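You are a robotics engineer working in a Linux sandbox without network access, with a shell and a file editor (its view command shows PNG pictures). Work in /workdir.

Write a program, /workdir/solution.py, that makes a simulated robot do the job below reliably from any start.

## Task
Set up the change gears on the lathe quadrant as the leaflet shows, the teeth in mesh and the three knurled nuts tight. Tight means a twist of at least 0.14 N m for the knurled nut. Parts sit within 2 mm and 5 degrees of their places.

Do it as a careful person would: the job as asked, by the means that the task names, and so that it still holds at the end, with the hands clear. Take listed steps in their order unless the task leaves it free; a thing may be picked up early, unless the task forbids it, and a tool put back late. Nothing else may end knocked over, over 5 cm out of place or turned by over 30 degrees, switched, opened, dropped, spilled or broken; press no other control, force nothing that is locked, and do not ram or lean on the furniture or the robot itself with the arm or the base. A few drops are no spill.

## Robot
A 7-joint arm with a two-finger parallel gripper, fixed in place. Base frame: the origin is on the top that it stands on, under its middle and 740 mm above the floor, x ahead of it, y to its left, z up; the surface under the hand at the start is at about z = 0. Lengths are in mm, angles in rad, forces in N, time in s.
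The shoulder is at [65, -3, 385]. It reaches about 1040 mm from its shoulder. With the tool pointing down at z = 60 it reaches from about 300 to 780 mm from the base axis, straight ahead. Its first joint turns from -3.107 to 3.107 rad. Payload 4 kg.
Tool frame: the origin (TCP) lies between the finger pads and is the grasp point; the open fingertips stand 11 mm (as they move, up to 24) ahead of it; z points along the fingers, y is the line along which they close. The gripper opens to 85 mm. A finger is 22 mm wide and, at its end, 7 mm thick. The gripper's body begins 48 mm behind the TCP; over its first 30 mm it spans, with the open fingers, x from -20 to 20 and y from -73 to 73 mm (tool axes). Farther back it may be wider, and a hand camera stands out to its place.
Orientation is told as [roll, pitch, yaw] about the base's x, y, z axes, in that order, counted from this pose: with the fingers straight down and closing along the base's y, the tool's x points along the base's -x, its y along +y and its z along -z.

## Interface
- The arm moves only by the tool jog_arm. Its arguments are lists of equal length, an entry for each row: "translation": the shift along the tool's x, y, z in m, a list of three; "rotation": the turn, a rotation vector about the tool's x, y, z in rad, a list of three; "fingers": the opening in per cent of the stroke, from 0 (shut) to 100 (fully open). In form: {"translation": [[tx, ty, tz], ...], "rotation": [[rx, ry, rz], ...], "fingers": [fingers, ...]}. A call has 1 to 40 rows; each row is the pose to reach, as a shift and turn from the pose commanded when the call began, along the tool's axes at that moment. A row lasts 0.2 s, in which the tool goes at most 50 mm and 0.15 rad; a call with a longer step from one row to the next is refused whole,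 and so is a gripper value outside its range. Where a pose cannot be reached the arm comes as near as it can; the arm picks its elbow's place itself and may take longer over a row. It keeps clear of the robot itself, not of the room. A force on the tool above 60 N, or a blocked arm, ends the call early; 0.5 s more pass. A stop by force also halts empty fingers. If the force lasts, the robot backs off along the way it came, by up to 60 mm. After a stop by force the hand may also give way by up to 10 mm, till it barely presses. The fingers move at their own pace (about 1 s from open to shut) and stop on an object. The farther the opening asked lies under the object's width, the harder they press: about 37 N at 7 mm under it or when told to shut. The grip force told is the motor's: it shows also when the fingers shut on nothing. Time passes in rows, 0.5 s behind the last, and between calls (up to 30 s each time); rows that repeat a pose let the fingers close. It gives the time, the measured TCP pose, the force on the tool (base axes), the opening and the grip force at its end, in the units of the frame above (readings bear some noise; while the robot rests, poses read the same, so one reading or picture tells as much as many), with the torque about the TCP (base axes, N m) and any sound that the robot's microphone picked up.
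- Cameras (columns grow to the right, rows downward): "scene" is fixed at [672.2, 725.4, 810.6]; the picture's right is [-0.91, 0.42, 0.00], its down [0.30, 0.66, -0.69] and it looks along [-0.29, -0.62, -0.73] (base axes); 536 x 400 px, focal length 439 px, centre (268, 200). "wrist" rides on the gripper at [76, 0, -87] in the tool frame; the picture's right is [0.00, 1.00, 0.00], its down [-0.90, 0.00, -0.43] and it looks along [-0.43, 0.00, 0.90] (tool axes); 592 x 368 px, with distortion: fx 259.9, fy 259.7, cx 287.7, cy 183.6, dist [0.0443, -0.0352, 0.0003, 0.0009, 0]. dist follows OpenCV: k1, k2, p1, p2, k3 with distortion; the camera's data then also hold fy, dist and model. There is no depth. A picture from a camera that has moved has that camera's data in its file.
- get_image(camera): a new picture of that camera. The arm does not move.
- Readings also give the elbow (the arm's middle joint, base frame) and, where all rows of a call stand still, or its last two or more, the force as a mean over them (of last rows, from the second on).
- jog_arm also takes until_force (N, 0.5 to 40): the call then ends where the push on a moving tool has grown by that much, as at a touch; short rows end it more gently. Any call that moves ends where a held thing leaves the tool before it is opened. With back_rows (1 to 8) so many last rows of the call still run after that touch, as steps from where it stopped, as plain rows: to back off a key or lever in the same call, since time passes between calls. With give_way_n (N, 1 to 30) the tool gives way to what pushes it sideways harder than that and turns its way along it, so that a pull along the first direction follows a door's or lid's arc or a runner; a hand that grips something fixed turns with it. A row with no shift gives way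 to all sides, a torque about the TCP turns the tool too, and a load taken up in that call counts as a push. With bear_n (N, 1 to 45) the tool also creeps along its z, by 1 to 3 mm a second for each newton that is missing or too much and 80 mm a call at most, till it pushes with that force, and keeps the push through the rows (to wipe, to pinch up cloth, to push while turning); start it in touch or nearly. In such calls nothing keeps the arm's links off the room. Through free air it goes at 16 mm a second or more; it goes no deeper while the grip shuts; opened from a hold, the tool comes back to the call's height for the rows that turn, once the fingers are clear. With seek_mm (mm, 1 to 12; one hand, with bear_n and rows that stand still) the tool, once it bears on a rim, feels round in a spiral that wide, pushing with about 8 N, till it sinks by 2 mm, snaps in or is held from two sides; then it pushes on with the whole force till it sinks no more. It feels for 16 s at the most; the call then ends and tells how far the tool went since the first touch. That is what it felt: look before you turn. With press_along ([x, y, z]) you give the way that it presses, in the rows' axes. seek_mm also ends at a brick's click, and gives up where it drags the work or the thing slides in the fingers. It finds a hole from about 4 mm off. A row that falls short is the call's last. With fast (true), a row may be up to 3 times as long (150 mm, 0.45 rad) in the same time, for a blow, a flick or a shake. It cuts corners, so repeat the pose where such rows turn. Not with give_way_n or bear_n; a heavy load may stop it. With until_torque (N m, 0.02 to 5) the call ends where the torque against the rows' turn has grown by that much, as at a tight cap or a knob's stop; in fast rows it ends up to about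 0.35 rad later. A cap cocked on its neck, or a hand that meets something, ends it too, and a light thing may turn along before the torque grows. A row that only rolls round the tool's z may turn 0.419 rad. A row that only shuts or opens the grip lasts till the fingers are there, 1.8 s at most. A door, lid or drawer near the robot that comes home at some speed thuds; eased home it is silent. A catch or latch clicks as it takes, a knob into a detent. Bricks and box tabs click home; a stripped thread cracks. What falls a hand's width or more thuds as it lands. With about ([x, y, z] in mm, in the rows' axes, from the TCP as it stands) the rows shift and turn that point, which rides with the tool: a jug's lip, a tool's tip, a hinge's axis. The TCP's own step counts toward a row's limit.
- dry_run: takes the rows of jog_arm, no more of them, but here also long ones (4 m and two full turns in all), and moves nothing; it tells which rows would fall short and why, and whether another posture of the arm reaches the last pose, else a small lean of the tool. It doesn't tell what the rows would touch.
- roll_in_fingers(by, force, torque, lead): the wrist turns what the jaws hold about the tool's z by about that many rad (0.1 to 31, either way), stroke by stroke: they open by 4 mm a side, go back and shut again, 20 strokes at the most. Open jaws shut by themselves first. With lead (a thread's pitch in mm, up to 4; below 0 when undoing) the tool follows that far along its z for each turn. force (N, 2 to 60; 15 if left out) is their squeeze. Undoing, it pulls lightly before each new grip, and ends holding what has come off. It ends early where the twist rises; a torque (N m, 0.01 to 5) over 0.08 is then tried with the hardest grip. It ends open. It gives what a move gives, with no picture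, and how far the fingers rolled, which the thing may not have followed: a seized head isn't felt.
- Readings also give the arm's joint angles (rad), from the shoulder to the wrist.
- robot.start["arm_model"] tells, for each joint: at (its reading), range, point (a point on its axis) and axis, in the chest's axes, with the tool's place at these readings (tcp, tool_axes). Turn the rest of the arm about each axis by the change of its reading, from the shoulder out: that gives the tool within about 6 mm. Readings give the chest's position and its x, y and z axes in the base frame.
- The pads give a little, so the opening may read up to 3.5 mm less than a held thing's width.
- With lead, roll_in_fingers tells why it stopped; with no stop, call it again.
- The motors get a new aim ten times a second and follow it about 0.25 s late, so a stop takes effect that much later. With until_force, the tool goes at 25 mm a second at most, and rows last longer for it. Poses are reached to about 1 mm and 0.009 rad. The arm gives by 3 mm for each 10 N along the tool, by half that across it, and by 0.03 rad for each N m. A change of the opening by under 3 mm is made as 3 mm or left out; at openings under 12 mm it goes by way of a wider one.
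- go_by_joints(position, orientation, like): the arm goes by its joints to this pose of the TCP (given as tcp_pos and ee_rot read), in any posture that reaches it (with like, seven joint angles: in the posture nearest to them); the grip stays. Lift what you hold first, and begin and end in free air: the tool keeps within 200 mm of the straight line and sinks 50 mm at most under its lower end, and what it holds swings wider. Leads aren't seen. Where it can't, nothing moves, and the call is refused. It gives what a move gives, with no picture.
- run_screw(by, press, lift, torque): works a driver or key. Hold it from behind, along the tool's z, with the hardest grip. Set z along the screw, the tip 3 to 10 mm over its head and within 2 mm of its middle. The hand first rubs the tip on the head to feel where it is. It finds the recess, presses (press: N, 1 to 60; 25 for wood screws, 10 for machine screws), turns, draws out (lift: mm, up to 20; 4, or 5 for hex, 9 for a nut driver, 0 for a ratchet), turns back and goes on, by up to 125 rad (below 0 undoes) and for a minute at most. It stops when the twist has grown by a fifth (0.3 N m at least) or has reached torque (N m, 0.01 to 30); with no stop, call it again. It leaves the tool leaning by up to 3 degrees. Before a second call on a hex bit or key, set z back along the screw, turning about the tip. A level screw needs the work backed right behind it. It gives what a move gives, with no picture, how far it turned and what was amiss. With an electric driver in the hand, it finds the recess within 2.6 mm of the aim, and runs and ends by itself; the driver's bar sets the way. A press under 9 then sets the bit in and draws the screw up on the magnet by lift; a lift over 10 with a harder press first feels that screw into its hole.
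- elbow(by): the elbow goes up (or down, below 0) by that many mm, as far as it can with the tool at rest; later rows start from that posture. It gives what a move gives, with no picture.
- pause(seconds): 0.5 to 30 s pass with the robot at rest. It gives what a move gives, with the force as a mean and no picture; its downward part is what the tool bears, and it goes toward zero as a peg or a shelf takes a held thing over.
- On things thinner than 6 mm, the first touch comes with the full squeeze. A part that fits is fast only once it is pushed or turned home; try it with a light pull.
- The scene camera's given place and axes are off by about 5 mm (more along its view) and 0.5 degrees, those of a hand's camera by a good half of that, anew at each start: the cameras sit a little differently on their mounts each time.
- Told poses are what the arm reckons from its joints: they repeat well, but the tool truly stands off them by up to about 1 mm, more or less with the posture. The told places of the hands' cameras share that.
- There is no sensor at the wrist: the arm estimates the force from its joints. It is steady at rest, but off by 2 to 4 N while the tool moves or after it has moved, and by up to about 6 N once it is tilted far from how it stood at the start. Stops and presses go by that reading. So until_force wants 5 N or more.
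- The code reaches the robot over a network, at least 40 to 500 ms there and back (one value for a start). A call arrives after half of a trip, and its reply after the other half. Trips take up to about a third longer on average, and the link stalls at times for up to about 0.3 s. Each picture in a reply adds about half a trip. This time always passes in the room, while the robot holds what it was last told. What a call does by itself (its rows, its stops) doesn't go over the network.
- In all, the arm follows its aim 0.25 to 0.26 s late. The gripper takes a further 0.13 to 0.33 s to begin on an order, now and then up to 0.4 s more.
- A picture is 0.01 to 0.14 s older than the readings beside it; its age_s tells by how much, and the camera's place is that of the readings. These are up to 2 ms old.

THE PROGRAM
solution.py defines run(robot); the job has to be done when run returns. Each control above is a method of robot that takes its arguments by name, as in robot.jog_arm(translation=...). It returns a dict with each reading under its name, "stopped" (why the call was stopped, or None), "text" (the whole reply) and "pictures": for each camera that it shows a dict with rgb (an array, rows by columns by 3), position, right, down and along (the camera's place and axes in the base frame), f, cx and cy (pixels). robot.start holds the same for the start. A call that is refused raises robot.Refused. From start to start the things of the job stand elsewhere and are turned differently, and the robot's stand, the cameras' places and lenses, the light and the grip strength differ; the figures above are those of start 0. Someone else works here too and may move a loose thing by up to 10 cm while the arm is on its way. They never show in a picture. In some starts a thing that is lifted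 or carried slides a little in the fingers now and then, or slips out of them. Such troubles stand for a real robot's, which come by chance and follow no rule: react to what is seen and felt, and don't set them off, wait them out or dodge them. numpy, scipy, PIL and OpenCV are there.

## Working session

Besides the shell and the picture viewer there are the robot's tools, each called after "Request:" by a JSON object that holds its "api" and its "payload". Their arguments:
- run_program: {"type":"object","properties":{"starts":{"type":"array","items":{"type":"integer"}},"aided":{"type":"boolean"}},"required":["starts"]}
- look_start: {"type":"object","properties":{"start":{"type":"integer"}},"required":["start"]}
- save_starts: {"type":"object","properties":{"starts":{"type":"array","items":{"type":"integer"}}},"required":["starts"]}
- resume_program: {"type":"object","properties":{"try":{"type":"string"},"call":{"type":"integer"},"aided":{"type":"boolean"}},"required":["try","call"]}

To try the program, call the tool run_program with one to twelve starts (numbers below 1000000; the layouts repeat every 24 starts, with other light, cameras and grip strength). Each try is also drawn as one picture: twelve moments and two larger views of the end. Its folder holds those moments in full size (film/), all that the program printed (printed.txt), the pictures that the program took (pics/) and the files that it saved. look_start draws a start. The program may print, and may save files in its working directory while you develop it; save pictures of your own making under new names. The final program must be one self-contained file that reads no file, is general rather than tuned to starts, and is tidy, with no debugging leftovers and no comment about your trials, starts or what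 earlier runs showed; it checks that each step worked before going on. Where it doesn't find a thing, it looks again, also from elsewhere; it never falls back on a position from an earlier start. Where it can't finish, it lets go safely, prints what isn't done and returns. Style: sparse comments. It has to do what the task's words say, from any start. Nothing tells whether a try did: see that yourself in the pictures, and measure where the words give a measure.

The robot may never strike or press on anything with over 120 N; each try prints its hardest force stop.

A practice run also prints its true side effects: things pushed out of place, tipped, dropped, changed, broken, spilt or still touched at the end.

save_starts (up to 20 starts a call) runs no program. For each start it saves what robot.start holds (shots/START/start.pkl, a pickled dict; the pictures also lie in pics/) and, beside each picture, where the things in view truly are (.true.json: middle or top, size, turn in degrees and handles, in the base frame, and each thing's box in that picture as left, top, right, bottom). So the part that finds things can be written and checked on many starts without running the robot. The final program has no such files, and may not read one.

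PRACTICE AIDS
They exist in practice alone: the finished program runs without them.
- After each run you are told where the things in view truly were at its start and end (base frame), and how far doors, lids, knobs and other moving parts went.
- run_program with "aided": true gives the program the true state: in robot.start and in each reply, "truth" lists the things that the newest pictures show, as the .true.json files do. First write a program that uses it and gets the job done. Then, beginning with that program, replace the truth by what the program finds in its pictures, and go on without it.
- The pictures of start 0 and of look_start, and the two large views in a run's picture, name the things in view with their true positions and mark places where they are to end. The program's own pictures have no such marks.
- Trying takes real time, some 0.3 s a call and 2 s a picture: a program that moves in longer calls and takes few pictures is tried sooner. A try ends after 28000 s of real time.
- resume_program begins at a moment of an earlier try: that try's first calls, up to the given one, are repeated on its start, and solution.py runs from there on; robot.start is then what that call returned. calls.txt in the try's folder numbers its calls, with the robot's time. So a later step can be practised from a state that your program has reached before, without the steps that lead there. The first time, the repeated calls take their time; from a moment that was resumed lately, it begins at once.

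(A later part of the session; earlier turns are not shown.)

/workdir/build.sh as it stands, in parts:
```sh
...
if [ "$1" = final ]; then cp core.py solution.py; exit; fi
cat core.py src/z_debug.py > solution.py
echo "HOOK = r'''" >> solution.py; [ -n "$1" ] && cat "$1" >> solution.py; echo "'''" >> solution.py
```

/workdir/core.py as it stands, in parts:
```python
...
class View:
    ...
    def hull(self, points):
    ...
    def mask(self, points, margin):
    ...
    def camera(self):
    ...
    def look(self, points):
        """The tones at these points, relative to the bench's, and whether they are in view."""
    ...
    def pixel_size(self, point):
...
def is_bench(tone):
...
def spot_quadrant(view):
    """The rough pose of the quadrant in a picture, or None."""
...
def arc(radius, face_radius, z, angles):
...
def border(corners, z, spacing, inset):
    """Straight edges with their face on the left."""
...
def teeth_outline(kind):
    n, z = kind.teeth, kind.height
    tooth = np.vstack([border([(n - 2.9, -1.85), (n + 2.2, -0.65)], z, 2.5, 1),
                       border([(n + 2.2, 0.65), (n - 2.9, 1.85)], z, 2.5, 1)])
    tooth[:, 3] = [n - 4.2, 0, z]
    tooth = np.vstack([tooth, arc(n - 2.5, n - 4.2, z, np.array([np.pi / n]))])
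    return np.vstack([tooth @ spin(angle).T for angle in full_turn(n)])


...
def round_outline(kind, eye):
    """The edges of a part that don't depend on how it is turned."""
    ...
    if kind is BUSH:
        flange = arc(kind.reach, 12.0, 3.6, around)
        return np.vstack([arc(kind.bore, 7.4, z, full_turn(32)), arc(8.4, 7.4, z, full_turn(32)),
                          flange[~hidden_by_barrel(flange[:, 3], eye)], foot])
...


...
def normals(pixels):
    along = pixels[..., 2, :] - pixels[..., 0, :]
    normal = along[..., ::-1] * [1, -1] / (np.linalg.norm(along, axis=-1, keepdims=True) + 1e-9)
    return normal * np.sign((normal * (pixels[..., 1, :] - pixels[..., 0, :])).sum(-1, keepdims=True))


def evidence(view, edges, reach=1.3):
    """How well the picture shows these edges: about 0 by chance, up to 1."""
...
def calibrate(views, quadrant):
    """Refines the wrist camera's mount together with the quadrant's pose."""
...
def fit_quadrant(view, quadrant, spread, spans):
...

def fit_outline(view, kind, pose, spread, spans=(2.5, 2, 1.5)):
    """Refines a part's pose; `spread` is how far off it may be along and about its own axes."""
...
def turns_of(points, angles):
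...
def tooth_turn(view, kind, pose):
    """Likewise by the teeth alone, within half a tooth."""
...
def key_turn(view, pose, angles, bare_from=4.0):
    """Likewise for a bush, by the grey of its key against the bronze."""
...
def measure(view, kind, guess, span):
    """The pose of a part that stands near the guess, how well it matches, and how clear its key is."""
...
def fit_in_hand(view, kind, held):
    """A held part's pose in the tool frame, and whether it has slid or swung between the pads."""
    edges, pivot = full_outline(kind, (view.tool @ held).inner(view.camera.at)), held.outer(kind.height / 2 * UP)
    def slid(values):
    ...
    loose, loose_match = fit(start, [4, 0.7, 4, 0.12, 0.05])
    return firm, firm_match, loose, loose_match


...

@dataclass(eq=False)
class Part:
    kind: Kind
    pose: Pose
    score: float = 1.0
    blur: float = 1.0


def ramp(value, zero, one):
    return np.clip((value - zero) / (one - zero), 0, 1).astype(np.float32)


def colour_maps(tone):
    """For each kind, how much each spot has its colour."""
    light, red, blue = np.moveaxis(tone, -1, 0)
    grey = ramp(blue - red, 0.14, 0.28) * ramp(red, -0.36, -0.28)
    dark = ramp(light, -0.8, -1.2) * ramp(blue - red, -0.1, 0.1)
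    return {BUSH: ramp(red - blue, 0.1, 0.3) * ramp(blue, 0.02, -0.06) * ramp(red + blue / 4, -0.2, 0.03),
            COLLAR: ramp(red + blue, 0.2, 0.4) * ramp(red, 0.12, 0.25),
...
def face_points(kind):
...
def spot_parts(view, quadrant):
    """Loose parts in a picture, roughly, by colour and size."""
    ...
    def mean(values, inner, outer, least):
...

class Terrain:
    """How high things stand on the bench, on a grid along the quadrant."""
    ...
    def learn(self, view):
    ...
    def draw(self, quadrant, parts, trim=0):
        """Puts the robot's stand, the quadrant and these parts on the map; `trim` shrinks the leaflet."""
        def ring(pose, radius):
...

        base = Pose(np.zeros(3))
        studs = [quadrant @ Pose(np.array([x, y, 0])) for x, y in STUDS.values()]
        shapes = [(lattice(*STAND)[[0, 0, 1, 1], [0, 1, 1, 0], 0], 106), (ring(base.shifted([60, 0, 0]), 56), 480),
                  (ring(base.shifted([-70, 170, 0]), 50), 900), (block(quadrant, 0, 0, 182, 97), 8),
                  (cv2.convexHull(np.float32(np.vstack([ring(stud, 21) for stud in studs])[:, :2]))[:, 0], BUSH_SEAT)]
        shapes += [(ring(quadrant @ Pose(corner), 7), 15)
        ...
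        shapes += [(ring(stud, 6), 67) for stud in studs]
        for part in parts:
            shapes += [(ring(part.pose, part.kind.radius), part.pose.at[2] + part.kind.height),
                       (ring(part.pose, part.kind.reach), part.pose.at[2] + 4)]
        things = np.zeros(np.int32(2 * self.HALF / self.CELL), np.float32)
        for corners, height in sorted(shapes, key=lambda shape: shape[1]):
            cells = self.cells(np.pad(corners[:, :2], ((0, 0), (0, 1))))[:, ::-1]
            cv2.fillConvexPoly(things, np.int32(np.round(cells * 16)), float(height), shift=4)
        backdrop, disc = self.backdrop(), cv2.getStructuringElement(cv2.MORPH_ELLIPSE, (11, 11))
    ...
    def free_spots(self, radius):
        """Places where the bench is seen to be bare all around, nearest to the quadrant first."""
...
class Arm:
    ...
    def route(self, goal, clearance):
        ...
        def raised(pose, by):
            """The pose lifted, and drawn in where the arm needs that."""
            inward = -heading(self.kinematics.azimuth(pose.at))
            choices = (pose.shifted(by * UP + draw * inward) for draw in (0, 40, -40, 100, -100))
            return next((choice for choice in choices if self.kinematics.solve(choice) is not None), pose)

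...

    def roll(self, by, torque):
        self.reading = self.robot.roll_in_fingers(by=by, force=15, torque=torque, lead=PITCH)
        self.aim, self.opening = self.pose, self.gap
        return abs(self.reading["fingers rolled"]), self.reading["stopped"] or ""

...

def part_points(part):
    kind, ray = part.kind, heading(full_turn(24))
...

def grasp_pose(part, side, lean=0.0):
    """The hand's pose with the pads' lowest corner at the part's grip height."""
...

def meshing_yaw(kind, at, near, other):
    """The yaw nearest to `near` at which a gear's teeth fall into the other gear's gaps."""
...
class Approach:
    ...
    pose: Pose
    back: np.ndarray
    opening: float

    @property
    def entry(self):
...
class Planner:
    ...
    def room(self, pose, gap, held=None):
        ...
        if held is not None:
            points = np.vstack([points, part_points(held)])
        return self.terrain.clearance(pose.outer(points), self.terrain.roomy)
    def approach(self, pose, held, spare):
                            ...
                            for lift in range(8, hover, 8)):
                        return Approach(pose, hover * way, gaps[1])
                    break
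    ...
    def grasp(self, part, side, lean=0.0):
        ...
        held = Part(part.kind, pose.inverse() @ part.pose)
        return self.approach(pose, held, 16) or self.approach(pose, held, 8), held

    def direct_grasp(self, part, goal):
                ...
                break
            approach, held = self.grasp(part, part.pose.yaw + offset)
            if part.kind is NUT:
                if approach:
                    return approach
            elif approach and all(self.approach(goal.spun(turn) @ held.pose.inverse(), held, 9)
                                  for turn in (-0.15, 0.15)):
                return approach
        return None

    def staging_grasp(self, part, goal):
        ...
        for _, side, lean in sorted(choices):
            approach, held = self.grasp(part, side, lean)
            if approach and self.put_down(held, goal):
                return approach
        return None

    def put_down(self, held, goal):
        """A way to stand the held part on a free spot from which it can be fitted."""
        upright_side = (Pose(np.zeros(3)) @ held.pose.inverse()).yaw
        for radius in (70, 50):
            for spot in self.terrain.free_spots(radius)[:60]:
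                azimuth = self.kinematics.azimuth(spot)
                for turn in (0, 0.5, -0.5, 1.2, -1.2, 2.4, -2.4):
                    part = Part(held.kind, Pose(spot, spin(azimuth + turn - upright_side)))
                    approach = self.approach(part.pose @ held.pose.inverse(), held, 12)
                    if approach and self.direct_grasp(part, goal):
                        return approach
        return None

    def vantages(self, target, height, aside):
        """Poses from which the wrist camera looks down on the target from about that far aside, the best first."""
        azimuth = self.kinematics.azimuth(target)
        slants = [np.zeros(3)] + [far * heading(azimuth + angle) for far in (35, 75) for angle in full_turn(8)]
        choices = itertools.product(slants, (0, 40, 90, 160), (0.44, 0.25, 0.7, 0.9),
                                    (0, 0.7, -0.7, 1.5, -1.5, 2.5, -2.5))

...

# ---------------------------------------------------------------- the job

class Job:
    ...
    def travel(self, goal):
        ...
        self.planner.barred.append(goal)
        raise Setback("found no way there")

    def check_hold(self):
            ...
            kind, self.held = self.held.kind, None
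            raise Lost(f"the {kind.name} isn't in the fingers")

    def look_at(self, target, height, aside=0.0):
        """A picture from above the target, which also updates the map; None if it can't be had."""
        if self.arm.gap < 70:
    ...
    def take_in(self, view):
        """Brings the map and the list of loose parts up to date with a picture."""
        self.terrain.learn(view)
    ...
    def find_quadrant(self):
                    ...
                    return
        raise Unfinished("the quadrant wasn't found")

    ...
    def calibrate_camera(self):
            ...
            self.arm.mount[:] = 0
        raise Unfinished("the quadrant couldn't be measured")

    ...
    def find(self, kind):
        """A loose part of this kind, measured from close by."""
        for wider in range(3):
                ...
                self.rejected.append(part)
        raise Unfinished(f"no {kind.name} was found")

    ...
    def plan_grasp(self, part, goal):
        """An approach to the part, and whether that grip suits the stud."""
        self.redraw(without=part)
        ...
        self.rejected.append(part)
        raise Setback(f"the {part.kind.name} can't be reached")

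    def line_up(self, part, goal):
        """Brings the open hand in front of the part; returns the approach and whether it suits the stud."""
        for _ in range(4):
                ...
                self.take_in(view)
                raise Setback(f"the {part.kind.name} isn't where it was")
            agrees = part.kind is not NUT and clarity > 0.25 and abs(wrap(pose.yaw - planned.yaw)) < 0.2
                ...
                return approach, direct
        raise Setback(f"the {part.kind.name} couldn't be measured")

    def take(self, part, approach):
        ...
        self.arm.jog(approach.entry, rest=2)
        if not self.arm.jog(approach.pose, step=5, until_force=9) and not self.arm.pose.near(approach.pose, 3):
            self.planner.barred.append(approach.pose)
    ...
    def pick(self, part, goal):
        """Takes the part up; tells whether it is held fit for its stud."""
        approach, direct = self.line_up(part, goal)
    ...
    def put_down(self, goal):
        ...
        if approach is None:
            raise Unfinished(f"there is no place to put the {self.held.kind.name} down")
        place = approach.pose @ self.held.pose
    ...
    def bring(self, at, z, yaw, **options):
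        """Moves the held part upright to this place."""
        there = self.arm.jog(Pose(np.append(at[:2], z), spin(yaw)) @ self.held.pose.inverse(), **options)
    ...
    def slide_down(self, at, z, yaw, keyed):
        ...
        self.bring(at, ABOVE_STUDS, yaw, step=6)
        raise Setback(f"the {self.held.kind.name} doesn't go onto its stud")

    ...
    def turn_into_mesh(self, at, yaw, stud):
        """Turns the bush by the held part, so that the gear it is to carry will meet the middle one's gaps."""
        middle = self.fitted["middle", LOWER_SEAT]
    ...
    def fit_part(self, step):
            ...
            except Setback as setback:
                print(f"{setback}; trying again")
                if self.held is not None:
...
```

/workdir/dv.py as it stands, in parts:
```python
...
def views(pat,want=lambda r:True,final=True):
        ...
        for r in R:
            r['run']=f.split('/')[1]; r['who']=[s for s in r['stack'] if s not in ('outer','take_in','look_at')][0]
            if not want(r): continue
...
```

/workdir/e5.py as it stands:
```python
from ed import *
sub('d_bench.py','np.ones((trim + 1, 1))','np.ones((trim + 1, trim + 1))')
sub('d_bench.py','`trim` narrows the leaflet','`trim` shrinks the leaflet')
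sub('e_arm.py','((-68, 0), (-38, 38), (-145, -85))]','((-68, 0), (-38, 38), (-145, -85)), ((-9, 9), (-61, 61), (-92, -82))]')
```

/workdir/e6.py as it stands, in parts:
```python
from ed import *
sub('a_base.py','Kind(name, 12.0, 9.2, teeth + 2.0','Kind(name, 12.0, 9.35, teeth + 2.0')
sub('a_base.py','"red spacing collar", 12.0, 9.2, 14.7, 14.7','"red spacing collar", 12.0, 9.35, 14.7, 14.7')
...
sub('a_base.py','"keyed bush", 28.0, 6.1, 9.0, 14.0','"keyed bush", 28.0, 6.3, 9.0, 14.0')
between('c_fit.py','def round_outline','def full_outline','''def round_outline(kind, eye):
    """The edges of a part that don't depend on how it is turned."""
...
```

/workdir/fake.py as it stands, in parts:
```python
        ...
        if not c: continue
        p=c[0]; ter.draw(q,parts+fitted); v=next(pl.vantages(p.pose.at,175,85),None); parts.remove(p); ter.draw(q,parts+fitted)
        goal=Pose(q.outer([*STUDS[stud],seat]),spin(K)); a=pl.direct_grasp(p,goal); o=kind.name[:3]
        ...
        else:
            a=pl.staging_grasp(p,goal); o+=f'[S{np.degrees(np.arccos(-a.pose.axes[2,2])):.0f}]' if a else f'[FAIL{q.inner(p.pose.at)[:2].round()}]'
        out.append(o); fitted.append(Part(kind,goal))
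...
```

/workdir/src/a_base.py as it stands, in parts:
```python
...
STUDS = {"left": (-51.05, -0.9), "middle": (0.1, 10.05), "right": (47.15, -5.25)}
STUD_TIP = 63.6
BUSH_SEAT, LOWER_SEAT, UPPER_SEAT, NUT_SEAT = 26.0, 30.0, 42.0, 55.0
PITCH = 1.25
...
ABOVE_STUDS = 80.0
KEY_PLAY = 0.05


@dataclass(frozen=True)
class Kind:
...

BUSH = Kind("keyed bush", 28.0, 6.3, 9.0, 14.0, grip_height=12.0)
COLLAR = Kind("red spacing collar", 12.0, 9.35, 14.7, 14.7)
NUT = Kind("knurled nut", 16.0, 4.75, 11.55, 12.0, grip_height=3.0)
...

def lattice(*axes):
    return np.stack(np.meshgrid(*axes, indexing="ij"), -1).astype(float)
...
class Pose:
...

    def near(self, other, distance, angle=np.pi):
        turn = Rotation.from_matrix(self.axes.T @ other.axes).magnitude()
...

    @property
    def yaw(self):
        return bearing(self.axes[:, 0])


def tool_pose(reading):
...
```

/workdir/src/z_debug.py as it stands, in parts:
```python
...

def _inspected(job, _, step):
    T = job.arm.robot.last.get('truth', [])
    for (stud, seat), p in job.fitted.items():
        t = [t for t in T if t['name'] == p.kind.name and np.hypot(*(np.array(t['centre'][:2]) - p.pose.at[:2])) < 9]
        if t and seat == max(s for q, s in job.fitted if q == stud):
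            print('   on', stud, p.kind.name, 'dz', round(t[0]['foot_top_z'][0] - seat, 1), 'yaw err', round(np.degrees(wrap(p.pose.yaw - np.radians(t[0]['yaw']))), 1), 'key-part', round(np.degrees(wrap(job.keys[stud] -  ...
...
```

```bash
cd /workdir; cat > e7.py <<'EOF'
from ed import *
sub('a_base.py','"red spacing collar", 12.0, 9.35, 14.7, 14.7','"red spacing collar", 12.0, 9.4, 14.85, 14.85')
sub('a_base.py','"keyed bush", 28.0, 6.3, 9.0, 14.0','"keyed bush", 28.0, 6.15, 9.0, 14.0')
sub('a_base.py','''KEY_PLAY = 0.05
''','''KEY_PLAY = 0.05
# Where the camera stands to inspect the quadrant, and the hand's lean there.
STATIONS = (((62, 0, 198), 0.0), ((-25, 58, 230), 0.44), ((-25, -58, 230), 0.44))
''')
sub('a_base.py','''def lattice(''','''def unit(vectors):
    return vectors / (np.linalg.norm(vectors, axis=-1, keepdims=True) + 1e-9)


def shortest_turn(start, end):
    return turned(unit(np.cross(start, end) + [1e-6, 0, 0]) * np.arccos(np.clip(start @ end, -1, 1)))


def lattice(''')
sub('a_base.py','''    def near(self''','''    @property
    def tilt(self):
        return float(np.arccos(np.clip(self.axes[2, 2], -1, 1)))

    def near(self''')
sub('c_fit.py','''    tooth = np.vstack([border([(n - 2.9, -1.85), (n + 2.2, -0.65)], z, 2.5, 1),
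                       border([(n + 2.2, 0.65), (n - 2.9, 1.85)], z, 2.5, 1)])
    tooth[:, 3] = [n - 4.2, 0, z]
    tooth = np.vstack([tooth, arc(n - 2.5, n - 4.2, z, np.array([np.pi / n]))])''','''    tooth = np.vstack([border([(n - 3.15, -1.83), (n + 1.9, -0.64)], z, 2.5, 1),
                       border([(n + 1.9, 0.64), (n - 3.15, 1.83)], z, 2.5, 1)])
    tooth[:, 3] = [n - 4.4, 0, z]
    tooth = np.vstack([tooth, arc(n - 2.75, n - 4.4, z, np.array([np.pi / n]))])''')
sub('c_fit.py','flange = arc(kind.reach, 12.0, 3.6, around)','flange = arc(13.85, 12.0, 3.9, around)')
sub('c_fit.py','arc(8.4, 7.4, z, full_turn(32))','arc(8.3, 7.3, z, full_turn(32))')
sub('c_fit.py','''    normal = along[..., ::-1] * [1, -1] / (np.linalg.norm(along, axis=-1, keepdims=True) + 1e-9)
''','''    normal = unit(along[..., ::-1] * [1, -1])
''')
sub('c_fit.py','"""A held part\'s pose in the tool frame, and whether it has slid or swung between the pads."""','"""A held part\'s pose in the tool frame; it may have slid or swung between the pads."""')
sub('c_fit.py','''    return firm, firm_match, loose, loose_match
''','''    has_slid = loose_match > firm_match + 0.12 or (abs(firm[0]) > 1.1 and loose_match > firm_match - 0.03)
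    pose = slid(loose if has_slid else firm)
    if kind is BUSH:
        turn, clarity = key_turn(view, view.tool @ pose, np.radians(np.arange(-40, 41)))
        pose = pose.spun(turn * (clarity > 0.25))
    return pose


def height_above_seat(views, kind, seats):
    """How far above its seat a part stands on a stud, and how well it matches there."""
    lifts = np.arange(-3, STUD_TIP - seats[0].at[2] + 1)
    match = 0
    for view, seat in zip(views, seats):
        edges = teeth_outline(kind) if kind.teeth else round_outline(kind, seat.inner(view.camera.at))
        phases = turns_of(edges, full_turn(12) / kind.teeth if kind.teeth else [0])
        match = match + evidence(view, seat.outer(phases) + lifts[:, None, None, None, None] * UP) / len(views)
    return lifts[match.max(1).argmax()], match.max()
''')
sub('d_bench.py','''class Terrain:''','''def new_thing(kind, view, before, points):
    """How surely a part of this kind covers these points: 0 to 1. `before` is the same view without it."""
    tone, seen = view.look(points)
    colour = colour_maps(tone)[kind]
    if before is None:
        return np.where(seen, np.maximum(colour, 0.6 * ~is_bench(tone)), 0.5)
    old, was_seen = before.look(points)
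    light, red, blue = np.moveaxis(tone - old, -1, 0)
    change = np.hypot(np.hypot(red, blue) / 0.13, np.maximum(light / 0.3, -light / 0.6))
    return np.where(seen & was_seen, ramp(change, 0.5, 1.4) * np.maximum(colour, 0.8 * ~is_bench(tone)), 0.5)


def tubes(kind):
    """A part's body as outer radii with their extents along the axis, counted from its middle."""
    half = kind.height / 2
    if kind is BUSH:
        return [(kind.radius, -half, half), (kind.reach, -half, 4 - half)]
    return [(kind.teeth + 0.8 if kind.teeth else kind.radius, -half, half)]


def covers(kind, middles, axes, eye, rays):
    """Which rays from the eye meet the part, for each of several middles and axes."""
    offset = np.float32(eye - middles)
    start, rate = np.float32(offset * axes).sum(1, keepdims=True), np.float32(axes) @ rays.T + 1e-6
    a, b = 1 - rate ** 2 + 1e-6, offset @ rays.T - start * rate
    c = (offset ** 2).sum(1, keepdims=True) - start ** 2
    met = False
    for radius, low, high in tubes(kind):
        enter, leave = (np.clip((z - start) / rate, 0, 600) for z in (low, high))
        nearest = np.clip(-b / a, np.minimum(enter, leave), np.maximum(enter, leave))
        first, last, least = ((a * t + 2 * b) * t + c for t in (enter, leave, nearest))
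        met = met | ((enter != leave) & (least < radius ** 2) & (np.maximum(first, last) > kind.bore ** 2))
    return met


def locate(kind, pairs, centre, on_bench):
    """The pose of a part that lies any way near the centre, by its silhouettes, and how well they fit."""
    steps = np.linspace(-1, 1, 38) * (1.2 * np.hypot(kind.reach, kind.height / 2) + 9)
    patch = centre + lattice(steps, steps, [0]).reshape(-1, 3)
    sights = [(view.camera.at, np.float32(unit(patch - view.camera.at)), new_thing(kind, view, before, patch))
              for view, before in pairs]
    random = np.random.default_rng(0)

    def settled(middles, axes):
        rest = np.max([radius * np.hypot(*axes[:, :2].T) - z * axes[:, 2]
                       for radius, *ends in tubes(kind) for z in ends], 0)
        middles[:, 2] = rest if on_bench else np.maximum(middles[:, 2], rest)
        return middles, axes, sum(covers(kind, middles, axes, eye, rays) @ np.float32(cue - 0.5)
                                  for eye, rays, cue in sights)

    middles, axes, scores = settled(centre + random.normal(0, 2, (300, 3)), unit(random.normal(size=(300, 3))))
    for count, scale in zip(np.int32(np.geomspace(40, 3, 22)), np.geomspace(1, 0.08, 22)):
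        best, young = np.argsort(-scores)[:count], 300 // count
        noise = scale * random.normal(size=(2, count, young, 3))
        noise[:, :, 0] = 0
        middles, axes, scores = settled((middles[best, None] + 3.5 * noise[0]).reshape(-1, 3),
                                        unit(axes[best, None] + 0.25 * noise[1]).reshape(-1, 3))
        winners = np.arange(count) * young + scores.reshape(count, young).argmax(1)
        middles, axes, scores = middles[winners], axes[winners], scores[winners]
    middle, axis = middles[scores.argmax()], axes[scores.argmax()]
    met, cue = np.hstack([(covers(kind, middle[None], axis[None], eye, rays)[0], cue) for eye, rays, cue in sights])
    if kind is not BUSH and axis[2] < 0:
        axis = -axis
    fit = (met * (cue > 0.5)).sum() / max(((met > 0) & (cue != 0.5) | (cue > 0.5)).sum(), 1)
    return Pose(middle - kind.height / 2 * axis, shortest_turn(UP, axis)), float(fit)


def spot_stray(kind, pairs, quadrant):
    """Roughly where a part lies that has come onto the quadrant between two sets of pictures, or None."""
    cell = 2.5
    space = quadrant.outer(lattice(np.arange(-135, 136, cell), np.arange(-95, 96, cell), np.arange(6, 75, 4)))
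    width = 2 * round(0.8 * kind.reach / cell) + 1
    maps = [cv2.blur(np.float32(new_thing(kind, view, before, space)), (width, width)) for view, before in pairs]
    agreed = cv2.blur(np.float32(np.prod(maps, 0)), (3, 3)) ** (1 / len(maps))
    agreed *= (abs(quadrant.inner(space)[..., :2]) < np.array([90, 47]) + kind.reach).all(-1)
    best = np.unravel_index(agreed.argmax(), agreed.shape)
    return space[best] if agreed[best] > 0.3 else None


class Terrain:''')
sub('d_bench.py','''@dataclass(eq=False)
class Part:
    kind: Kind
    pose: Pose
    score: float = 1.0
    blur: float = 1.0
''','''@dataclass(eq=False)
class Part:
    kind: Kind
    pose: Pose
    score: float = 1.0
    blur: float = 1.0
    askew: bool = False

    @property
    def middle(self):
        return self.pose.outer(self.kind.height / 2 * UP)

    @property
    def points(self):
        kind, ray = self.kind, heading(full_turn(24))
        return self.pose.outer(np.vstack([kind.reach * ray, kind.bore * ray, kind.reach * ray + 4 * UP,
                                          kind.radius * ray + kind.height * UP]))
''')
sub('d_bench.py','''        for part in parts:
            shapes += [(ring(part.pose, part.kind.radius), part.pose.at[2] + part.kind.height),
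                       (ring(part.pose, part.kind.reach), part.pose.at[2] + 4)]
''','''        for part in parts:
            if part.askew:
                shapes += [(hull(part.points), part.points[:, 2].max() + 2)]
            else:
                shapes += [(ring(part.pose, part.kind.radius), part.pose.at[2] + part.kind.height),
                           (ring(part.pose, part.kind.reach), part.pose.at[2] + 4)]
''')
sub('d_bench.py','''        base = Pose(np.zeros(3))
''','''        def hull(points):
            return cv2.convexHull(np.float32(points[:, :2]))[:, 0]

        base = Pose(np.zeros(3))
''')
sub('d_bench.py','(cv2.convexHull(np.float32(np.vstack([ring(stud, 21) for stud in studs])[:, :2]))[:, 0], BUSH_SEAT)','(hull(np.vstack([ring(stud, 21) for stud in studs])), BUSH_SEAT)')
sub('e_arm.py','''            choices = (pose.shifted(by * UP + draw * inward) for draw in (0, 40, -40, 100, -100))
''','''            choices = [pose.shifted(by * UP + draw * inward) for draw in (0, 40, -40, 100, -100)]
            shoulder, hoist = self.kinematics.shoulder, turned(np.cross(UP, inward) * by / 650)
            choices.append(Pose(shoulder + hoist @ (pose.at - shoulder), hoist @ pose.axes))
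''')
sub('e_arm.py','"""The pose lifted, and drawn in where the arm needs that."""','"""The pose lifted, and drawn in or swung about the shoulder where the arm needs that."""')
sub('e_arm.py','''    def roll(self, by, torque):
        self.reading = self.robot.roll_in_fingers(by=by, force=15, torque=torque, lead=PITCH)
''','''    def roll(self, by, torque):
        """Screws what the fingers hold; tells how far they rolled and why they stopped."""
        self.reading = self.robot.roll_in_fingers(by=by, force=15, torque=torque, lead=PITCH * np.sign(by))
''')
EOF
python3 e7.py; python3 - <<'EOF'
s=open('/workdir/src/f_job.py').read()
i=s.index('# ---------------------------------------------------------------- the job')
open('/workdir/src/f_plan.py','w').write(s[:i].rstrip('\n')+'\n'); open('/workdir/src/g_job.py','w').write('\n\n'+s[i:])
import os; os.remove('/workdir/src/f_job.py')
EOF
cat > e8.py <<'EOF'
from ed import *
between('f_plan.py','def part_points','def grasp_pose','')
s=open('/workdir/src/f_plan.py').read().replace('part_points(held)','held.points'); open('/workdir/src/f_plan.py','w').write(s)
sub('f_plan.py','''def meshing_yaw(''','''def righting_lean(held):
    """The hand's lean at which the held part stands upright."""
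    return float(np.arctan2(held.pose.axes[0, 2], -held.pose.axes[2, 2]))


def meshing_yaw(''')
sub('f_plan.py','''    back: np.ndarray
    opening: float
''','''    back: np.ndarray
    opening: float
    held: Part
''')
sub('f_plan.py','return Approach(pose, hover * way, gaps[1])','return Approach(pose, hover * way, gaps[1], held)')
sub('f_plan.py','''        return self.approach(pose, held, 16) or self.approach(pose, held, 8), held
''','''        return self.approach(pose, held, 16) or self.approach(pose, held, 8)
''')
sub('f_plan.py','''            approach, held = self.grasp(part, part.pose.yaw + offset)
            if part.kind is NUT:
                if approach:
                    return approach
            elif approach and all(self.approach(goal.spun(turn) @ held.pose.inverse(), held, 9)
                                  for turn in (-0.15, 0.15)):
                return approach
''','''            approach = self.grasp(part, part.pose.yaw + offset)
            if approach and (part.kind is NUT or all(
                    self.approach(goal.spun(turn) @ approach.held.pose.inverse(), approach.held, 9)
                    for turn in (-0.15, 0.15))):
                return approach
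''')
sub('f_plan.py','''            approach, held = self.grasp(part, side, lean)
            if approach and self.put_down(held, goal):
                return approach
        return None
''','''            approach = self.grasp(part, side, lean)
            if approach and self.put_down(approach.held, goal):
                return approach
        return None

    def rescue_grasp(self, part):
        """A grasp across the rim of a part that lies askew or on the quadrant."""
        kind, axis = part.kind, part.pose.axes[:, 2]
        azimuth = self.kinematics.azimuth(part.middle)
        flipped = part.pose @ Pose(kind.height * UP, np.diag([1.0, -1.0, -1.0]))
        spots = (19, 2) if kind is BUSH else (kind.height / 2,)
        choices = []
        for side, lean in itertools.product(full_turn(24), np.radians([0, 15, -15, 30, -30, 42, -42, 55])):
            axes = hand_axes(side, lean)
            skew = axes[:, 1] @ axis
            if abs(skew) > 0.13 + 0.4 * abs(axis[2]):
                continue
            axes = shortest_turn(axes[:, 1], unit(axes[:, 1] - skew * axis)) @ axes
            body = flipped if kind is not BUSH and axes[:, 2] @ axis > 0 else part.pose
            needed = righting_lean(Part(kind, Pose(np.zeros(3), axes.T @ body.axes)))
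            effort = (0.6 * abs(lean) + 2 * abs(axes[2, 1]) + 2 * max(0, needed - 0.9, -0.6 - needed)
                      + 0.1 * abs(wrap(side - azimuth)))
            for spot, aside, depth in itertools.product(spots, (0, 4, -4, 8, -8), (9, 6, 3.5, 1.5)):
                pose = Pose(body.outer(spot * UP) - axes @ [aside, 0, fingertip(2 * kind.radius) - depth], axes)
                cost = effort + (aside / 9) ** 2 + (2 / depth) ** 2 + 0.5 * (spot < 5)
                choices.append((cost, pose, Part(kind, pose.inverse() @ body, askew=True)))
        for _, pose, held in sorted(choices, key=lambda choice: choice[0]):
            for spare in (16, 8):
                approach = self.approach(pose, held, spare + 2 * (kind.reach - kind.radius))
                if approach:
                    return approach
        return None
''')
between('f_plan.py','    def put_down(self','    def vantages(','''    def put_down(self, held, goal):
        """A way to stand the held part on a free spot from which it can be fitted, or as upright as can be."""
        lean = righting_lean(held)
        leans = sorted({np.clip(lean, *limits) for limits in ((-0.8, 1.1), (-0.6, 0.95), (-0.4, 0.75))},
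                       key=lambda other: abs(other - lean))
        for lean, radius in itertools.product(leans, (70, 50)):
            for spot in self.terrain.free_spots(radius)[:60]:
                for turn in (0, 0.5, -0.5, 1.2, -1.2, 2.4, -2.4):
                    axes = hand_axes(self.kinematics.azimuth(spot) + turn, lean)
                    lowest = min((held.points @ axes[2]).min(),
                                 (hand_points(round(2 * held.kind.radius)) @ axes[2]).min() - 1)
                    pose = Pose((spot - axes @ held.middle) * [1, 1, 0] - lowest * UP, axes)
                    approach = self.approach(pose, held, 12)
                    part = Part(held.kind, Pose(spot, spin((pose @ held.pose).yaw)))
                    if approach and (held.askew or self.direct_grasp(part, goal)):
                        return approach
        return None

''')
EOF
python3 e8.py; cat > src/g_job.py <<'EOF'


# ---------------------------------------------------------------- the job

class Job:
    def __init__(self, robot):
        self.arm = Arm(robot)
        self.quadrant = self.terrain = self.planner = None
        self.key_heading = 0.0
        self.loose, self.rejected, self.fitted, self.keys = [], [], {}, {}
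        self.references = []
        self.held = None
        self.any_fell = False

    # ------------------------------------------------------------ getting about

    def redraw(self, without=None, trim=0):
        parts = [part for part in self.loose if part is not without]
        self.terrain.draw(self.quadrant, parts + list(self.fitted.values()), trim)

    def go(self, goal):
        """Goes to the goal through free air; tells whether it got there."""
        route = self.arm.route(goal, lambda pose: self.planner.room(pose, self.arm.gap, self.held))
        arrived = bool(route) and all(self.arm.swing(*waypoint) for waypoint in route)
        self.check_hold()
        return arrived

    def travel(self, goal):
        for _ in range(2):
            if self.go(goal):
                return
            self.arm.rise(np.clip(260 - self.arm.pose.at[2], 0, 60))
            self.check_hold()
        self.planner.barred.append(goal)
        raise Setback("found no way there")

    def check_hold(self):
        if self.held is not None and (self.arm.gap < 2 * self.held.kind.radius - 5
                                      or "left the tool" in (self.arm.reading["stopped"] or "")):
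            kind, self.held, self.any_fell = self.held.kind, None, True
            raise Lost(f"the {kind.name} isn't in the fingers")

    def open_hand(self):
        if self.arm.gap < STROKE - 3 or self.arm.opening < STROKE:
            self.arm.set_fingers(STROKE)

    def look_at(self, target, height, aside=0.0, other_than=()):
        """A picture from above the target, which also updates the map; None if it can't be had."""
        self.open_hand()
        poses = (pose for pose in self.planner.vantages(target, height, aside) if all(
            np.hypot(*(pose.outer(CAMERA_AT) - view.camera.at)[:2]) > 60 for view in other_than))
        if any(map(self.go, itertools.islice(poses, 8))):
            return self.take_in(self.arm.look())
        return None

    def take_in(self, view):
        """Brings the map and the list of loose parts up to date with a picture."""
        self.terrain.learn(view)
        found = [part for part in spot_parts(view, self.quadrant)
                 if not any(other.kind is part.kind and other.pose.near(part.pose, 12) for other in self.rejected)]
        for part in list(self.loose):
            twins = [other for other in found if other.pose.near(part.pose, 16 + 4 * max(other.blur, part.blur))]
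            tone, seen = view.look(part.pose.outer(face_points(part.kind)))
            sharper = seen.all() and view.pixel_size(part.pose.at) < 1.4 * part.blur
            if twins and not sharper:
                found = [other for other in found if other not in twins]
            elif twins or (seen.all() and is_bench(tone).mean() > 0.7):
                self.loose.remove(part)
            elif sharper:
                part.score /= 2
        self.loose += found
        self.redraw()
        return view

    # ------------------------------------------------------------ finding things

    def adopt(self, quadrant):
        self.quadrant, self.terrain = quadrant, Terrain(quadrant)
        self.planner = Planner(self.arm.kinematics, self.terrain)
        self.redraw()

    def find_quadrant(self):
        outside = self.arm.look_from_outside()
        rough = spot_quadrant(outside)
        shoulder = self.arm.kinematics.shoulder * [1, 1, 0]
        start = self.arm.kinematics.azimuth(self.arm.pose.at)
        places = [] if rough is None else [rough.at]
        for place in places + [shoulder + 480 * heading(start + turn) for turn in (0, 0.7, -0.7, 1.4, -1.4)]:
            pose = Pose(place + 440 * UP, hand_axes(self.arm.kinematics.azimuth(place), 0.44))
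            pose = pose.shifted(-pose.axes @ CAMERA_AT)
            lowest = min(self.arm.pose.at[2] - 30, 285)
            route = self.arm.route(pose, lambda tool: tool.at[2] - lowest)
            if route and all(self.arm.swing(*waypoint) for waypoint in route):
                view = self.arm.look()
                quadrant = spot_quadrant(view)
                if quadrant is not None:
                    self.adopt(fit_quadrant(view, quadrant, [5, 5, 0.08], (4, 3, 2, 2)))
                    if rough is not None and np.linalg.norm(rough.at - self.quadrant.at) < 60:
                        outside.mount += self.quadrant.at - rough.at
                        self.take_in(outside)
                    self.take_in(view)
                    return
        raise Unfinished("the quadrant wasn't found")

    def survey(self, places, height):
        for x, y in places:
            self.look_at(self.quadrant.outer([x, y, 0]), height)

    def calibrate_camera(self):
        azimuth = self.arm.kinematics.azimuth(self.quadrant.at)
        for height in (105, 130, 90):
            views = [self.arm.look() for side in azimuth + np.array([-1.5, 0, 1.5])
                     if self.go(Pose(self.quadrant.at - 12 * heading(side) + height * UP, hand_axes(side)))]
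            if len(views) < 2:
                continue
            quadrant, fit = calibrate(views, self.quadrant)
            if fit > 0.5:
                self.quadrant = quadrant
                self.key_heading = quadrant.yaw + np.pi * (np.cos(quadrant.yaw - azimuth) < 0)
                return
            self.arm.mount[:] = 0
        raise Unfinished("the quadrant couldn't be measured")

    def forget(self, kind, pose):
        """Takes the loose parts of this kind near the pose off the list, and returns them."""
        near = [part for part in self.loose if part.kind is kind and part.pose.near(pose, 25)]
        self.loose = [part for part in self.loose if part not in near]
        return near

    def examine(self, candidate, aside):
        """The part that a close look finds where the candidate was spotted, or None."""
        kind, view = candidate.kind, self.look_at(candidate.pose.at, 175, aside)
        part = (self.forget(kind, candidate.pose) + [candidate])[0]
        if view is not None:
            pose, match, _ = measure(view, kind, part.pose.at, 14)
            if match > (0.46 if kind is BUSH else 0.33):
                return Part(kind, pose, 2.0, view.pixel_size(pose.at))
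            if self.any_fell and new_thing(kind, view, None, part.pose.outer(face_points(kind))).mean() > 0.35:
                views = [view]
                for _ in range(2):
                    views += filter(None, [self.look_at(part.pose.at, 175, 75, views)])
                self.forget(kind, part.pose)
                pose, fit = locate(kind, [(view, None) for view in views], part.middle, on_bench=True)
                if fit > 0.68 and len(views) > 1:
                    return Part(kind, pose, 2.0, view.pixel_size(pose.at), askew=True)
        self.rejected.append(part)
        return None

    def find(self, kind):
        """A loose part of this kind, measured from close by."""
        for wider in range(3):
            if wider:
                self.rejected = self.rejected if wider == 1 else []
                self.take_in(self.arm.look_from_outside())
                self.survey([(-260, 40), (-200, -170), (60, -150), (340, -120), (340, 130), (40, 110)],
                            200 + 50 * wider)
            for _ in range(6):
                likely = [part for part in self.loose if part.kind is kind and part.score > (0.25 if wider else 0.45)]
                if not likely:
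                    break
                part = self.examine(max(likely, key=lambda part: (
                    part.score - np.linalg.norm(part.pose.at - self.quadrant.at) / 1500)), 35 * wider)
                if part is not None:
                    self.loose.append(part)
                    return part
        raise Unfinished(f"no {kind.name} was found")

    # ------------------------------------------------------------ picking up and putting down

    def plan_grasp(self, part, goal):
        """An approach to the part, and whether that grip suits the stud."""
        self.redraw(without=part)
        approach = None if part.askew else self.planner.direct_grasp(part, goal)
        if approach:
            return approach, True
        for trim in (0, 4, 8, 12):
            self.redraw(part, trim)
            approach = self.planner.rescue_grasp(part) if part.askew else self.planner.staging_grasp(part, goal)
            if approach:
                return approach, False
        self.loose.remove(part)
        self.rejected.append(part)
        raise Setback(f"the {part.kind.name} can't be reached")

    def line_up(self, part, goal):
        """Brings the open hand in front of the part; returns the approach and whether it suits the stud."""
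        for _ in range(4):
            approach, direct = self.plan_grasp(part, goal)
            self.travel(approach.entry)
            if part.askew:
                return approach, direct
            view, planned = self.arm.look(), part.pose
            pose, match, clarity = measure(view, part.kind, planned.at, 7)
            if match < 0.3:
                self.take_in(view)
                raise Setback(f"the {part.kind.name} isn't where it was")
            agrees = part.kind is not NUT and clarity > 0.25 and abs(wrap(pose.yaw - planned.yaw)) < 0.2
            part.pose = pose if agrees else Pose(pose.at, planned.axes)
            if part.kind is BUSH and direct and not agrees:
                # A key that isn't seen from here is on the far side.
                part.pose = pose if clarity > 0.25 else Pose(pose.at, spin(bearing(pose.at - view.camera.at)))
            elif pose.near(planned, 3.5):
                approach.pose = part.pose @ approach.held.pose.inverse()
                return approach, direct
        raise Setback(f"the {part.kind.name} couldn't be measured")

    def take(self, approach):
        arm, kind = self.arm, approach.held.kind
        arm.opening = approach.opening
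        arm.jog(approach.entry, rest=2)
        if arm.jog(approach.pose, step=5, until_force=9) or arm.pose.near(approach.pose, 3):
            arm.set_fingers(0)
            if 2 * kind.radius - 5 < arm.gap < 2 * kind.reach + 6:
                self.held = approach.held
                self.held.pose = arm.pose.inverse() @ approach.pose @ self.held.pose
                self.held.pose.at[1] -= self.held.middle[1]
                return
            arm.set_fingers(approach.opening)
        self.planner.barred.append(approach.pose)
        arm.jog(approach.entry, step=10)
        raise Lost(f"the fingers didn't get the {kind.name}")

    def way_out(self, part):
        """The level shift that frees a part from under the fitted ones."""
        shift = np.zeros(3)
        for other in self.fitted.values():
            if part.middle[2] < other.pose.at[2]:
                under = part.points[part.points[:, 2] < other.pose.at[2] + 3] + shift - other.pose.at
                overlap = other.kind.reach + 2 - np.hypot(*under[:, :2].T).min()
                shift += max(overlap, 0) * unit((part.middle - other.pose.at) * [1, 1, 0])
        return shift

    def pick(self, part, goal):
        """Takes the part up; tells whether it is held fit for its stud."""
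        approach, direct = self.line_up(part, goal)
        self.loose.remove(part)
        self.take(approach)
        shift = self.way_out(part)
        if shift.any():
            self.arm.jog(self.arm.aim.shifted(shift + UP), step=4, until_force=15)
            self.check_hold()
        self.arm.jog(approach.entry.shifted(shift), step=12, **{"until_force": 25} if part.askew else {})
        self.check_hold()
        return direct

    def release(self, spare, back):
        self.held = None
        self.arm.set_fingers(self.arm.gap + spare)
        self.arm.jog(self.arm.aim.shifted(back), step=15)

    def put_down(self, goal):
        for _ in range(3):
            approach = self.planner.put_down(self.held, goal)
            if approach is not None and self.go(approach.entry):
                break
            self.planner.barred += [approach.entry] if approach else []
            self.arm.rise(np.clip(260 - self.arm.pose.at[2], 0, 60))
            self.check_hold()
        else:
            raise Unfinished(f"there is no place to put the {self.held.kind.name} down")
        self.arm.jog(approach.pose.shifted(-1.5 * UP), step=4, until_force=7)
        self.check_hold()
        place = self.arm.pose.outer(self.held.middle) * [1, 1, 0]
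        self.loose.append(Part(self.held.kind, Pose(place), 3.0))
        self.rejected = [part for part in self.rejected if not part.pose.near(Pose(place), 40)]
        self.release(14, approach.back)
        self.redraw()

    # ------------------------------------------------------------ fitting

    def held_height(self):
        return (self.arm.pose @ self.held.pose).at[2]

    def bring(self, at, z, yaw, **options):
        """Moves the held part upright to this place."""
        self.arm.jog(Pose(np.append(at[:2], z), spin(yaw)) @ self.held.pose.inverse(), **options)
        self.check_hold()

    def slide_down(self, at, z, yaw, keyed):
        """Lowers the held part to z, feeling for the way where it catches; returns its place and yaw."""
        slack = 1.5 if self.held.kind is NUT else 3.5
        for turn in (0, 0.08, -0.08, 0.16, -0.16, 0.25, -0.25) if keyed else (0, 0):
            if turn:
                self.bring(at, self.held_height() + 2, yaw + turn, step=2, rest=0)
            self.bring(at, z - 2, yaw + turn, step=3, until_force=12)
            if self.held_height() > max(52.5, z + slack) and not turn:
                self.arm.jog(self.arm.aim, rest=2, bear_n=10, seek_mm=2.5)
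                self.check_hold()
                at = (self.arm.pose @ self.held.pose).at
                self.bring(at, z - 2, yaw, step=3, until_force=12)
            if self.held_height() < z + slack:
                return at, yaw + turn
        self.bring(at, ABOVE_STUDS, yaw, step=6)
        raise Setback(f"the {self.held.kind.name} doesn't go onto its stud")

    def goal(self, step, quadrant=None):
        kind, stud, seat = step
        at = (quadrant or self.quadrant).outer([*STUDS[stud], seat])
        yaw = self.key_heading if kind in (BUSH, NUT) else self.keys[stud]
        if kind is BROWN:
            yaw = meshing_yaw(BROWN, at, yaw, self.fitted["middle", UPPER_SEAT])
        if kind is NUT and self.held is not None:
            yaw = self.arm.kinematics.azimuth(at) - self.held.pose.inverse().yaw
        return Pose(at, spin(yaw))

    def insert(self, step):
        kind, stud, seat = step
        self.travel(self.goal(step).shifted((ABOVE_STUDS - seat) * UP) @ self.held.pose.inverse())
        view = self.arm.look()
        self.held.pose = fit_in_hand(view, kind, self.held.pose)
        if kind is NUT and abs(self.held.middle[0]) + 20 * abs(righting_lean(self.held)) > 2:
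            raise Setback("the knurled nut has slid in the fingers")
        view.mask(view.tool.outer(self.held.points), 6)
        goal = self.goal(step, refit_quadrant(view, self.quadrant))
        at, yaw = goal.at, goal.yaw
        self.bring(at, 71, yaw, step=5)
        if kind is NUT:
            self.slide_down(at, THREAD_START, yaw, keyed=False)
            self.tighten()
            return
        if seat == LOWER_SEAT and stud != "middle":
            at, yaw = self.slide_down(at, UPPER_SEAT + 4, yaw, keyed=True)
            yaw = self.turn_into_mesh(at, yaw, stud)
        at, self.keys[stud] = self.slide_down(at, seat, yaw, keyed=kind is not BUSH)
        self.bring(at, self.held_height(), self.keys[stud], rest=0)
        self.release(9, (ABOVE_STUDS + 8 - seat - kind.grip_height) * UP)

    def turn_into_mesh(self, at, yaw, stud):
        """Turns the bush by the held part, so that the gear it is to carry will meet the middle one's gaps."""
        middle = self.fitted["middle", LOWER_SEAT]
        if stud == "left":
            wanted = meshing_yaw(STEEL, at, yaw, middle)
        else:
            wanted = meshing_yaw(BROWN, at, yaw, Part(BRASS, Pose(middle.pose.at, spin(self.keys["middle"]))))
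        for angle in (wanted + KEY_PLAY * np.sign(wanted - yaw), wanted):
            self.bring(at, UPPER_SEAT + 3, angle)
        return wanted

    def tighten(self):
        """Screws the held nut down until it twice refuses to turn further."""
        self.held, rolled, stops = None, 0.0, 0
        while stops < 2 and rolled < 55:
            turn, why = self.arm.roll(15.7, NUT_TORQUE)
            rolled += max(turn, 1)
            stops = stops + 1 if "twist" in why and (turn < 0.3 or not stops) else int("twist" in why)
        self.tight = stops == 2
        self.arm.rise(32, step=15)

    # ------------------------------------------------------------ checking

    def look_around(self):
        self.open_hand()
        views = []
        for place, lean in STATIONS:
            axes = hand_axes(self.key_heading, lean)
            self.travel(Pose(self.quadrant.at + spin(self.key_heading) @ place - axes @ CAMERA_AT, axes))
            views.append(self.arm.look())
        return views

    def note_keys(self, view):
        """Updates how the keys and the uppermost gears are turned."""
        quadrant = refit_quadrant(view, self.quadrant)
        for stud, (x, y) in STUDS.items():
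            seat = max((seat for place, seat in self.fitted if place == stud), default=NUT_SEAT)
            if seat == NUT_SEAT:
                continue
            part = self.fitted[stud, seat]
            if seat < UPPER_SEAT:
                bush = Pose(quadrant.outer([x, y, BUSH_SEAT]), spin(self.keys.setdefault(stud, self.key_heading)))
                bare_from = 4.0 if part.kind is BUSH else 16.0
                for angles, least in ((np.radians(np.arange(-30, 30.1, 0.5)), 0.18), (full_turn(180), 0.12)):
                    turn, clarity = key_turn(view, bush, angles, bare_from)
                    if clarity > least:
                        self.keys[stud] += wrap(turn)
                        break
            yaw = self.keys[stud]
            if part.kind.teeth:
                yaw += tooth_turn(view, part.kind, Pose(quadrant.outer([x, y, seat]), spin(yaw)))[0]
            part.pose = Pose(part.pose.at, spin(yaw))

    def inspect(self, step):
        """Notes the step's part as fitted if it sits in its place; returns it if it lies elsewhere on the quadrant."""
        kind, stud, seat = step
        views = self.look_around()
        pairs = list(zip(views, self.references))
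        seats = [Pose(refit_quadrant(view, self.quadrant).outer([*STUDS[stud], seat])) for view in views]
        lift, match = height_above_seat(views, kind, seats)
        there = np.mean([new_thing(kind, *pair, seats[0].shifted(lift * UP).outer(face_points(kind))) for pair in pairs])
        if there > 0.4 and match > 0.2 and lift < 2.5:
            self.fitted[stud, seat] = Part(kind, Pose(self.quadrant.outer([*STUDS[stud], seat])))
        else:
            centre = spot_stray(kind, pairs, self.quadrant)
            if centre is not None:
                pose, fit = locate(kind, pairs, centre, on_bench=False)
                if fit > 0.35 and (pose.tilt > 0.15 or pose.at[2] > 4):
                    self.loose.append(Part(kind, pose, 2.0, askew=True))
                    return self.loose[-1]
                self.forget(kind, pose)
                self.loose.append(Part(kind, Pose(centre * [1, 1, 0]), 3.0 * (fit > 0.35)))
        self.references = views
        self.note_keys(views[0])
        self.redraw()
        return None

    def fit_part(self, step):
        kind, stud, seat = step
        self.planner.barred, unsure = [], False
        for _ in range(14):
            try:
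                stray = self.inspect(step) if unsure else None
                if (stud, seat) in self.fitted:
                    return
                unsure = stray is not None
                if self.pick(stray or self.find(kind), self.goal(step)):
                    self.insert(step)
                    unsure = True
                else:
                    self.put_down(self.goal(step))
            except Setback as setback:
                print(f"{setback}; trying again")
                unsure = self.recover(step, setback) or unsure
        raise Unfinished(f"the {kind.name} wouldn't go on")

    def recover(self, step, setback):
        """Empties the hand after a setback; tells whether the part may have fallen."""
        if self.held is not None:
            try:
                self.put_down(self.goal(step))
                return False
            except Lost as loss:
                setback = loss
        if isinstance(setback, Lost):
            self.arm.set_fingers(2 * step[0].reach + 9)
            self.arm.rise(max(0, 125 - self.arm.pose.at[2]), step=12)
            self.rejected = [part for part in self.rejected if not part.pose.near(self.arm.pose, 250)]
            self.look_at(self.arm.pose.at * [1, 1, 0], 300)
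        return isinstance(setback, Lost)

    def run(self):
        self.find_quadrant()
        self.survey([(-230, 30), (300, 30)], 440)
        self.calibrate_camera()
        self.references = self.look_around()
        for step in STEPS:
            self.fit_part(step)
        self.arm.rise(80)


def run(robot):
    Job(robot).run()
EOF
cat > e9.py <<'EOF'
from ed import *
sub('c_fit.py','''def fit_outline(''','''def refit_quadrant(view, quadrant):
    """The quadrant as the arm reckons it in its present posture."""
    return fit_quadrant(view, quadrant, [0.7, 0.7, 0.003], (3, 2, 1.5))


def fit_outline(''')
sub('a_base.py','STUD_TIP = 63.6\n','STUD_TIP, THREAD_START = 63.6, 61.5\n')
sub('z_debug.py','''def _inspected(job, _, step):
    T = job.arm.robot.last.get('truth', [])
''','''def _spy(name, show):
    inner = globals()[name]

    def outer(*a, **k):
        t0 = time.process_time()
        r = inner(*a, **k)
        print('   ' + name, show(r, *a), f'{time.process_time() - t0:.1f}s')
        return r
    globals()[name] = outer


def _located(r, kind, pairs, *a):
    c = r[0].outer(kind.height / 2 * UP)
    t = min([t for v, _ in pairs for t in v.truth if t['name'] == kind.name], key=lambda t: np.linalg.norm(t['centre'] - c), default=None)
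    return f"{kind.name} q{JOB[0].quadrant.inner(c)} tilt {np.degrees(r[0].tilt):.0f} fit {r[1]:.2f}" + (f" true d{c - t['centre']} tilt {t.get('tilt')}" if t else '')


_spy('locate', _located)
_spy('height_above_seat', lambda r, *a: np.array(r))
_spy('spot_stray', lambda r, k, p, q: r is not None and q.inner(r))
_spy('fit_in_hand', lambda r, v, k, h: f"{r.outer(k.height / 2 * UP) - h.outer(k.height / 2 * UP)} {np.degrees(Rotation.from_matrix(r.axes @ h.axes.T).as_rotvec())}")


def _inspected(job, _, step):
    T = job.arm.robot.last.get('truth', [])
''')
sub('z_debug.py',"if t and seat == max(s for q, s in job.fitted if q == stud):","if t and seat == max(s for q, s in job.fitted if q == stud) and (seat < 55 or stud == step[1]):")
EOF
python3 e9.py; sed -i "s/('outer','take_in','look_at')/('outer','take_in','look_at','<listcomp>','look_around')/" dv.py
cat > h_nonut.py <<'EOF'
def _t(self):
    self.release(9, 32*UP); self.tight = True
Job.tighten = _t
_h = height_above_seat
def height_above_seat(views, kind, seats):
    l, m = _h(views, kind, seats)
    return (l - 7 if kind is NUT else l), m
EOF
cat h_nonut.py - > h_drop.py <<'EOF'
_ins = Job.insert
_done = set()
def _insert(self, step):
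    if step in _done: return _ins(self, step)
    _done.add(step)
    rng = np.random.default_rng(int(abs(self.quadrant.at[0]) * 100) + len(_done))
    p = self.quadrant.outer([rng.uniform(-85, 85), rng.uniform(-48, 48), rng.uniform(80, 100)])
    yaw = self.arm.kinematics.azimuth(p) - self.held.pose.inverse().yaw
    self.travel(Pose(p, spin(yaw)) @ self.held.pose.inverse())
    print('   DROP at', self.quadrant.inner(p))
    self.arm.set_fingers(self.arm.gap + 10)
    kind, self.held, self.any_fell = self.held.kind, None, True
    raise Lost(f"the {kind.name} isn't in the fingers (test)")
Job.insert = _insert
EOF
sh build.sh h_drop.py; python3 -m pyflakes core.py 2>/dev/null; python3 -c "import solution"; sed -i 's/a=pl.staging_grasp(p,goal); o+=/a=pl.staging_grasp(p,goal); o+=/; s/pl.vantages(p.pose.at,175,85)/pl.vantages(p.pose.at,175,0)/' fake.py; python3 fake.py 0 1 16
```

```text
0 key0 key[S35] key[S12] bla-6 bri-7 red-30 yel0 bro-3 red[S24] knu knu knu 2.0
1 key0 key[S24] key0 bla-6 bri[S12] red0 yel0 bro[S0] red[S12] knu knu[S24] knu[S35] 1.7
16 key0 key[S24] key[S50] bla-6 bri7 red-10 yel-33 bro-3 red0 knu knu knu 1.7
```

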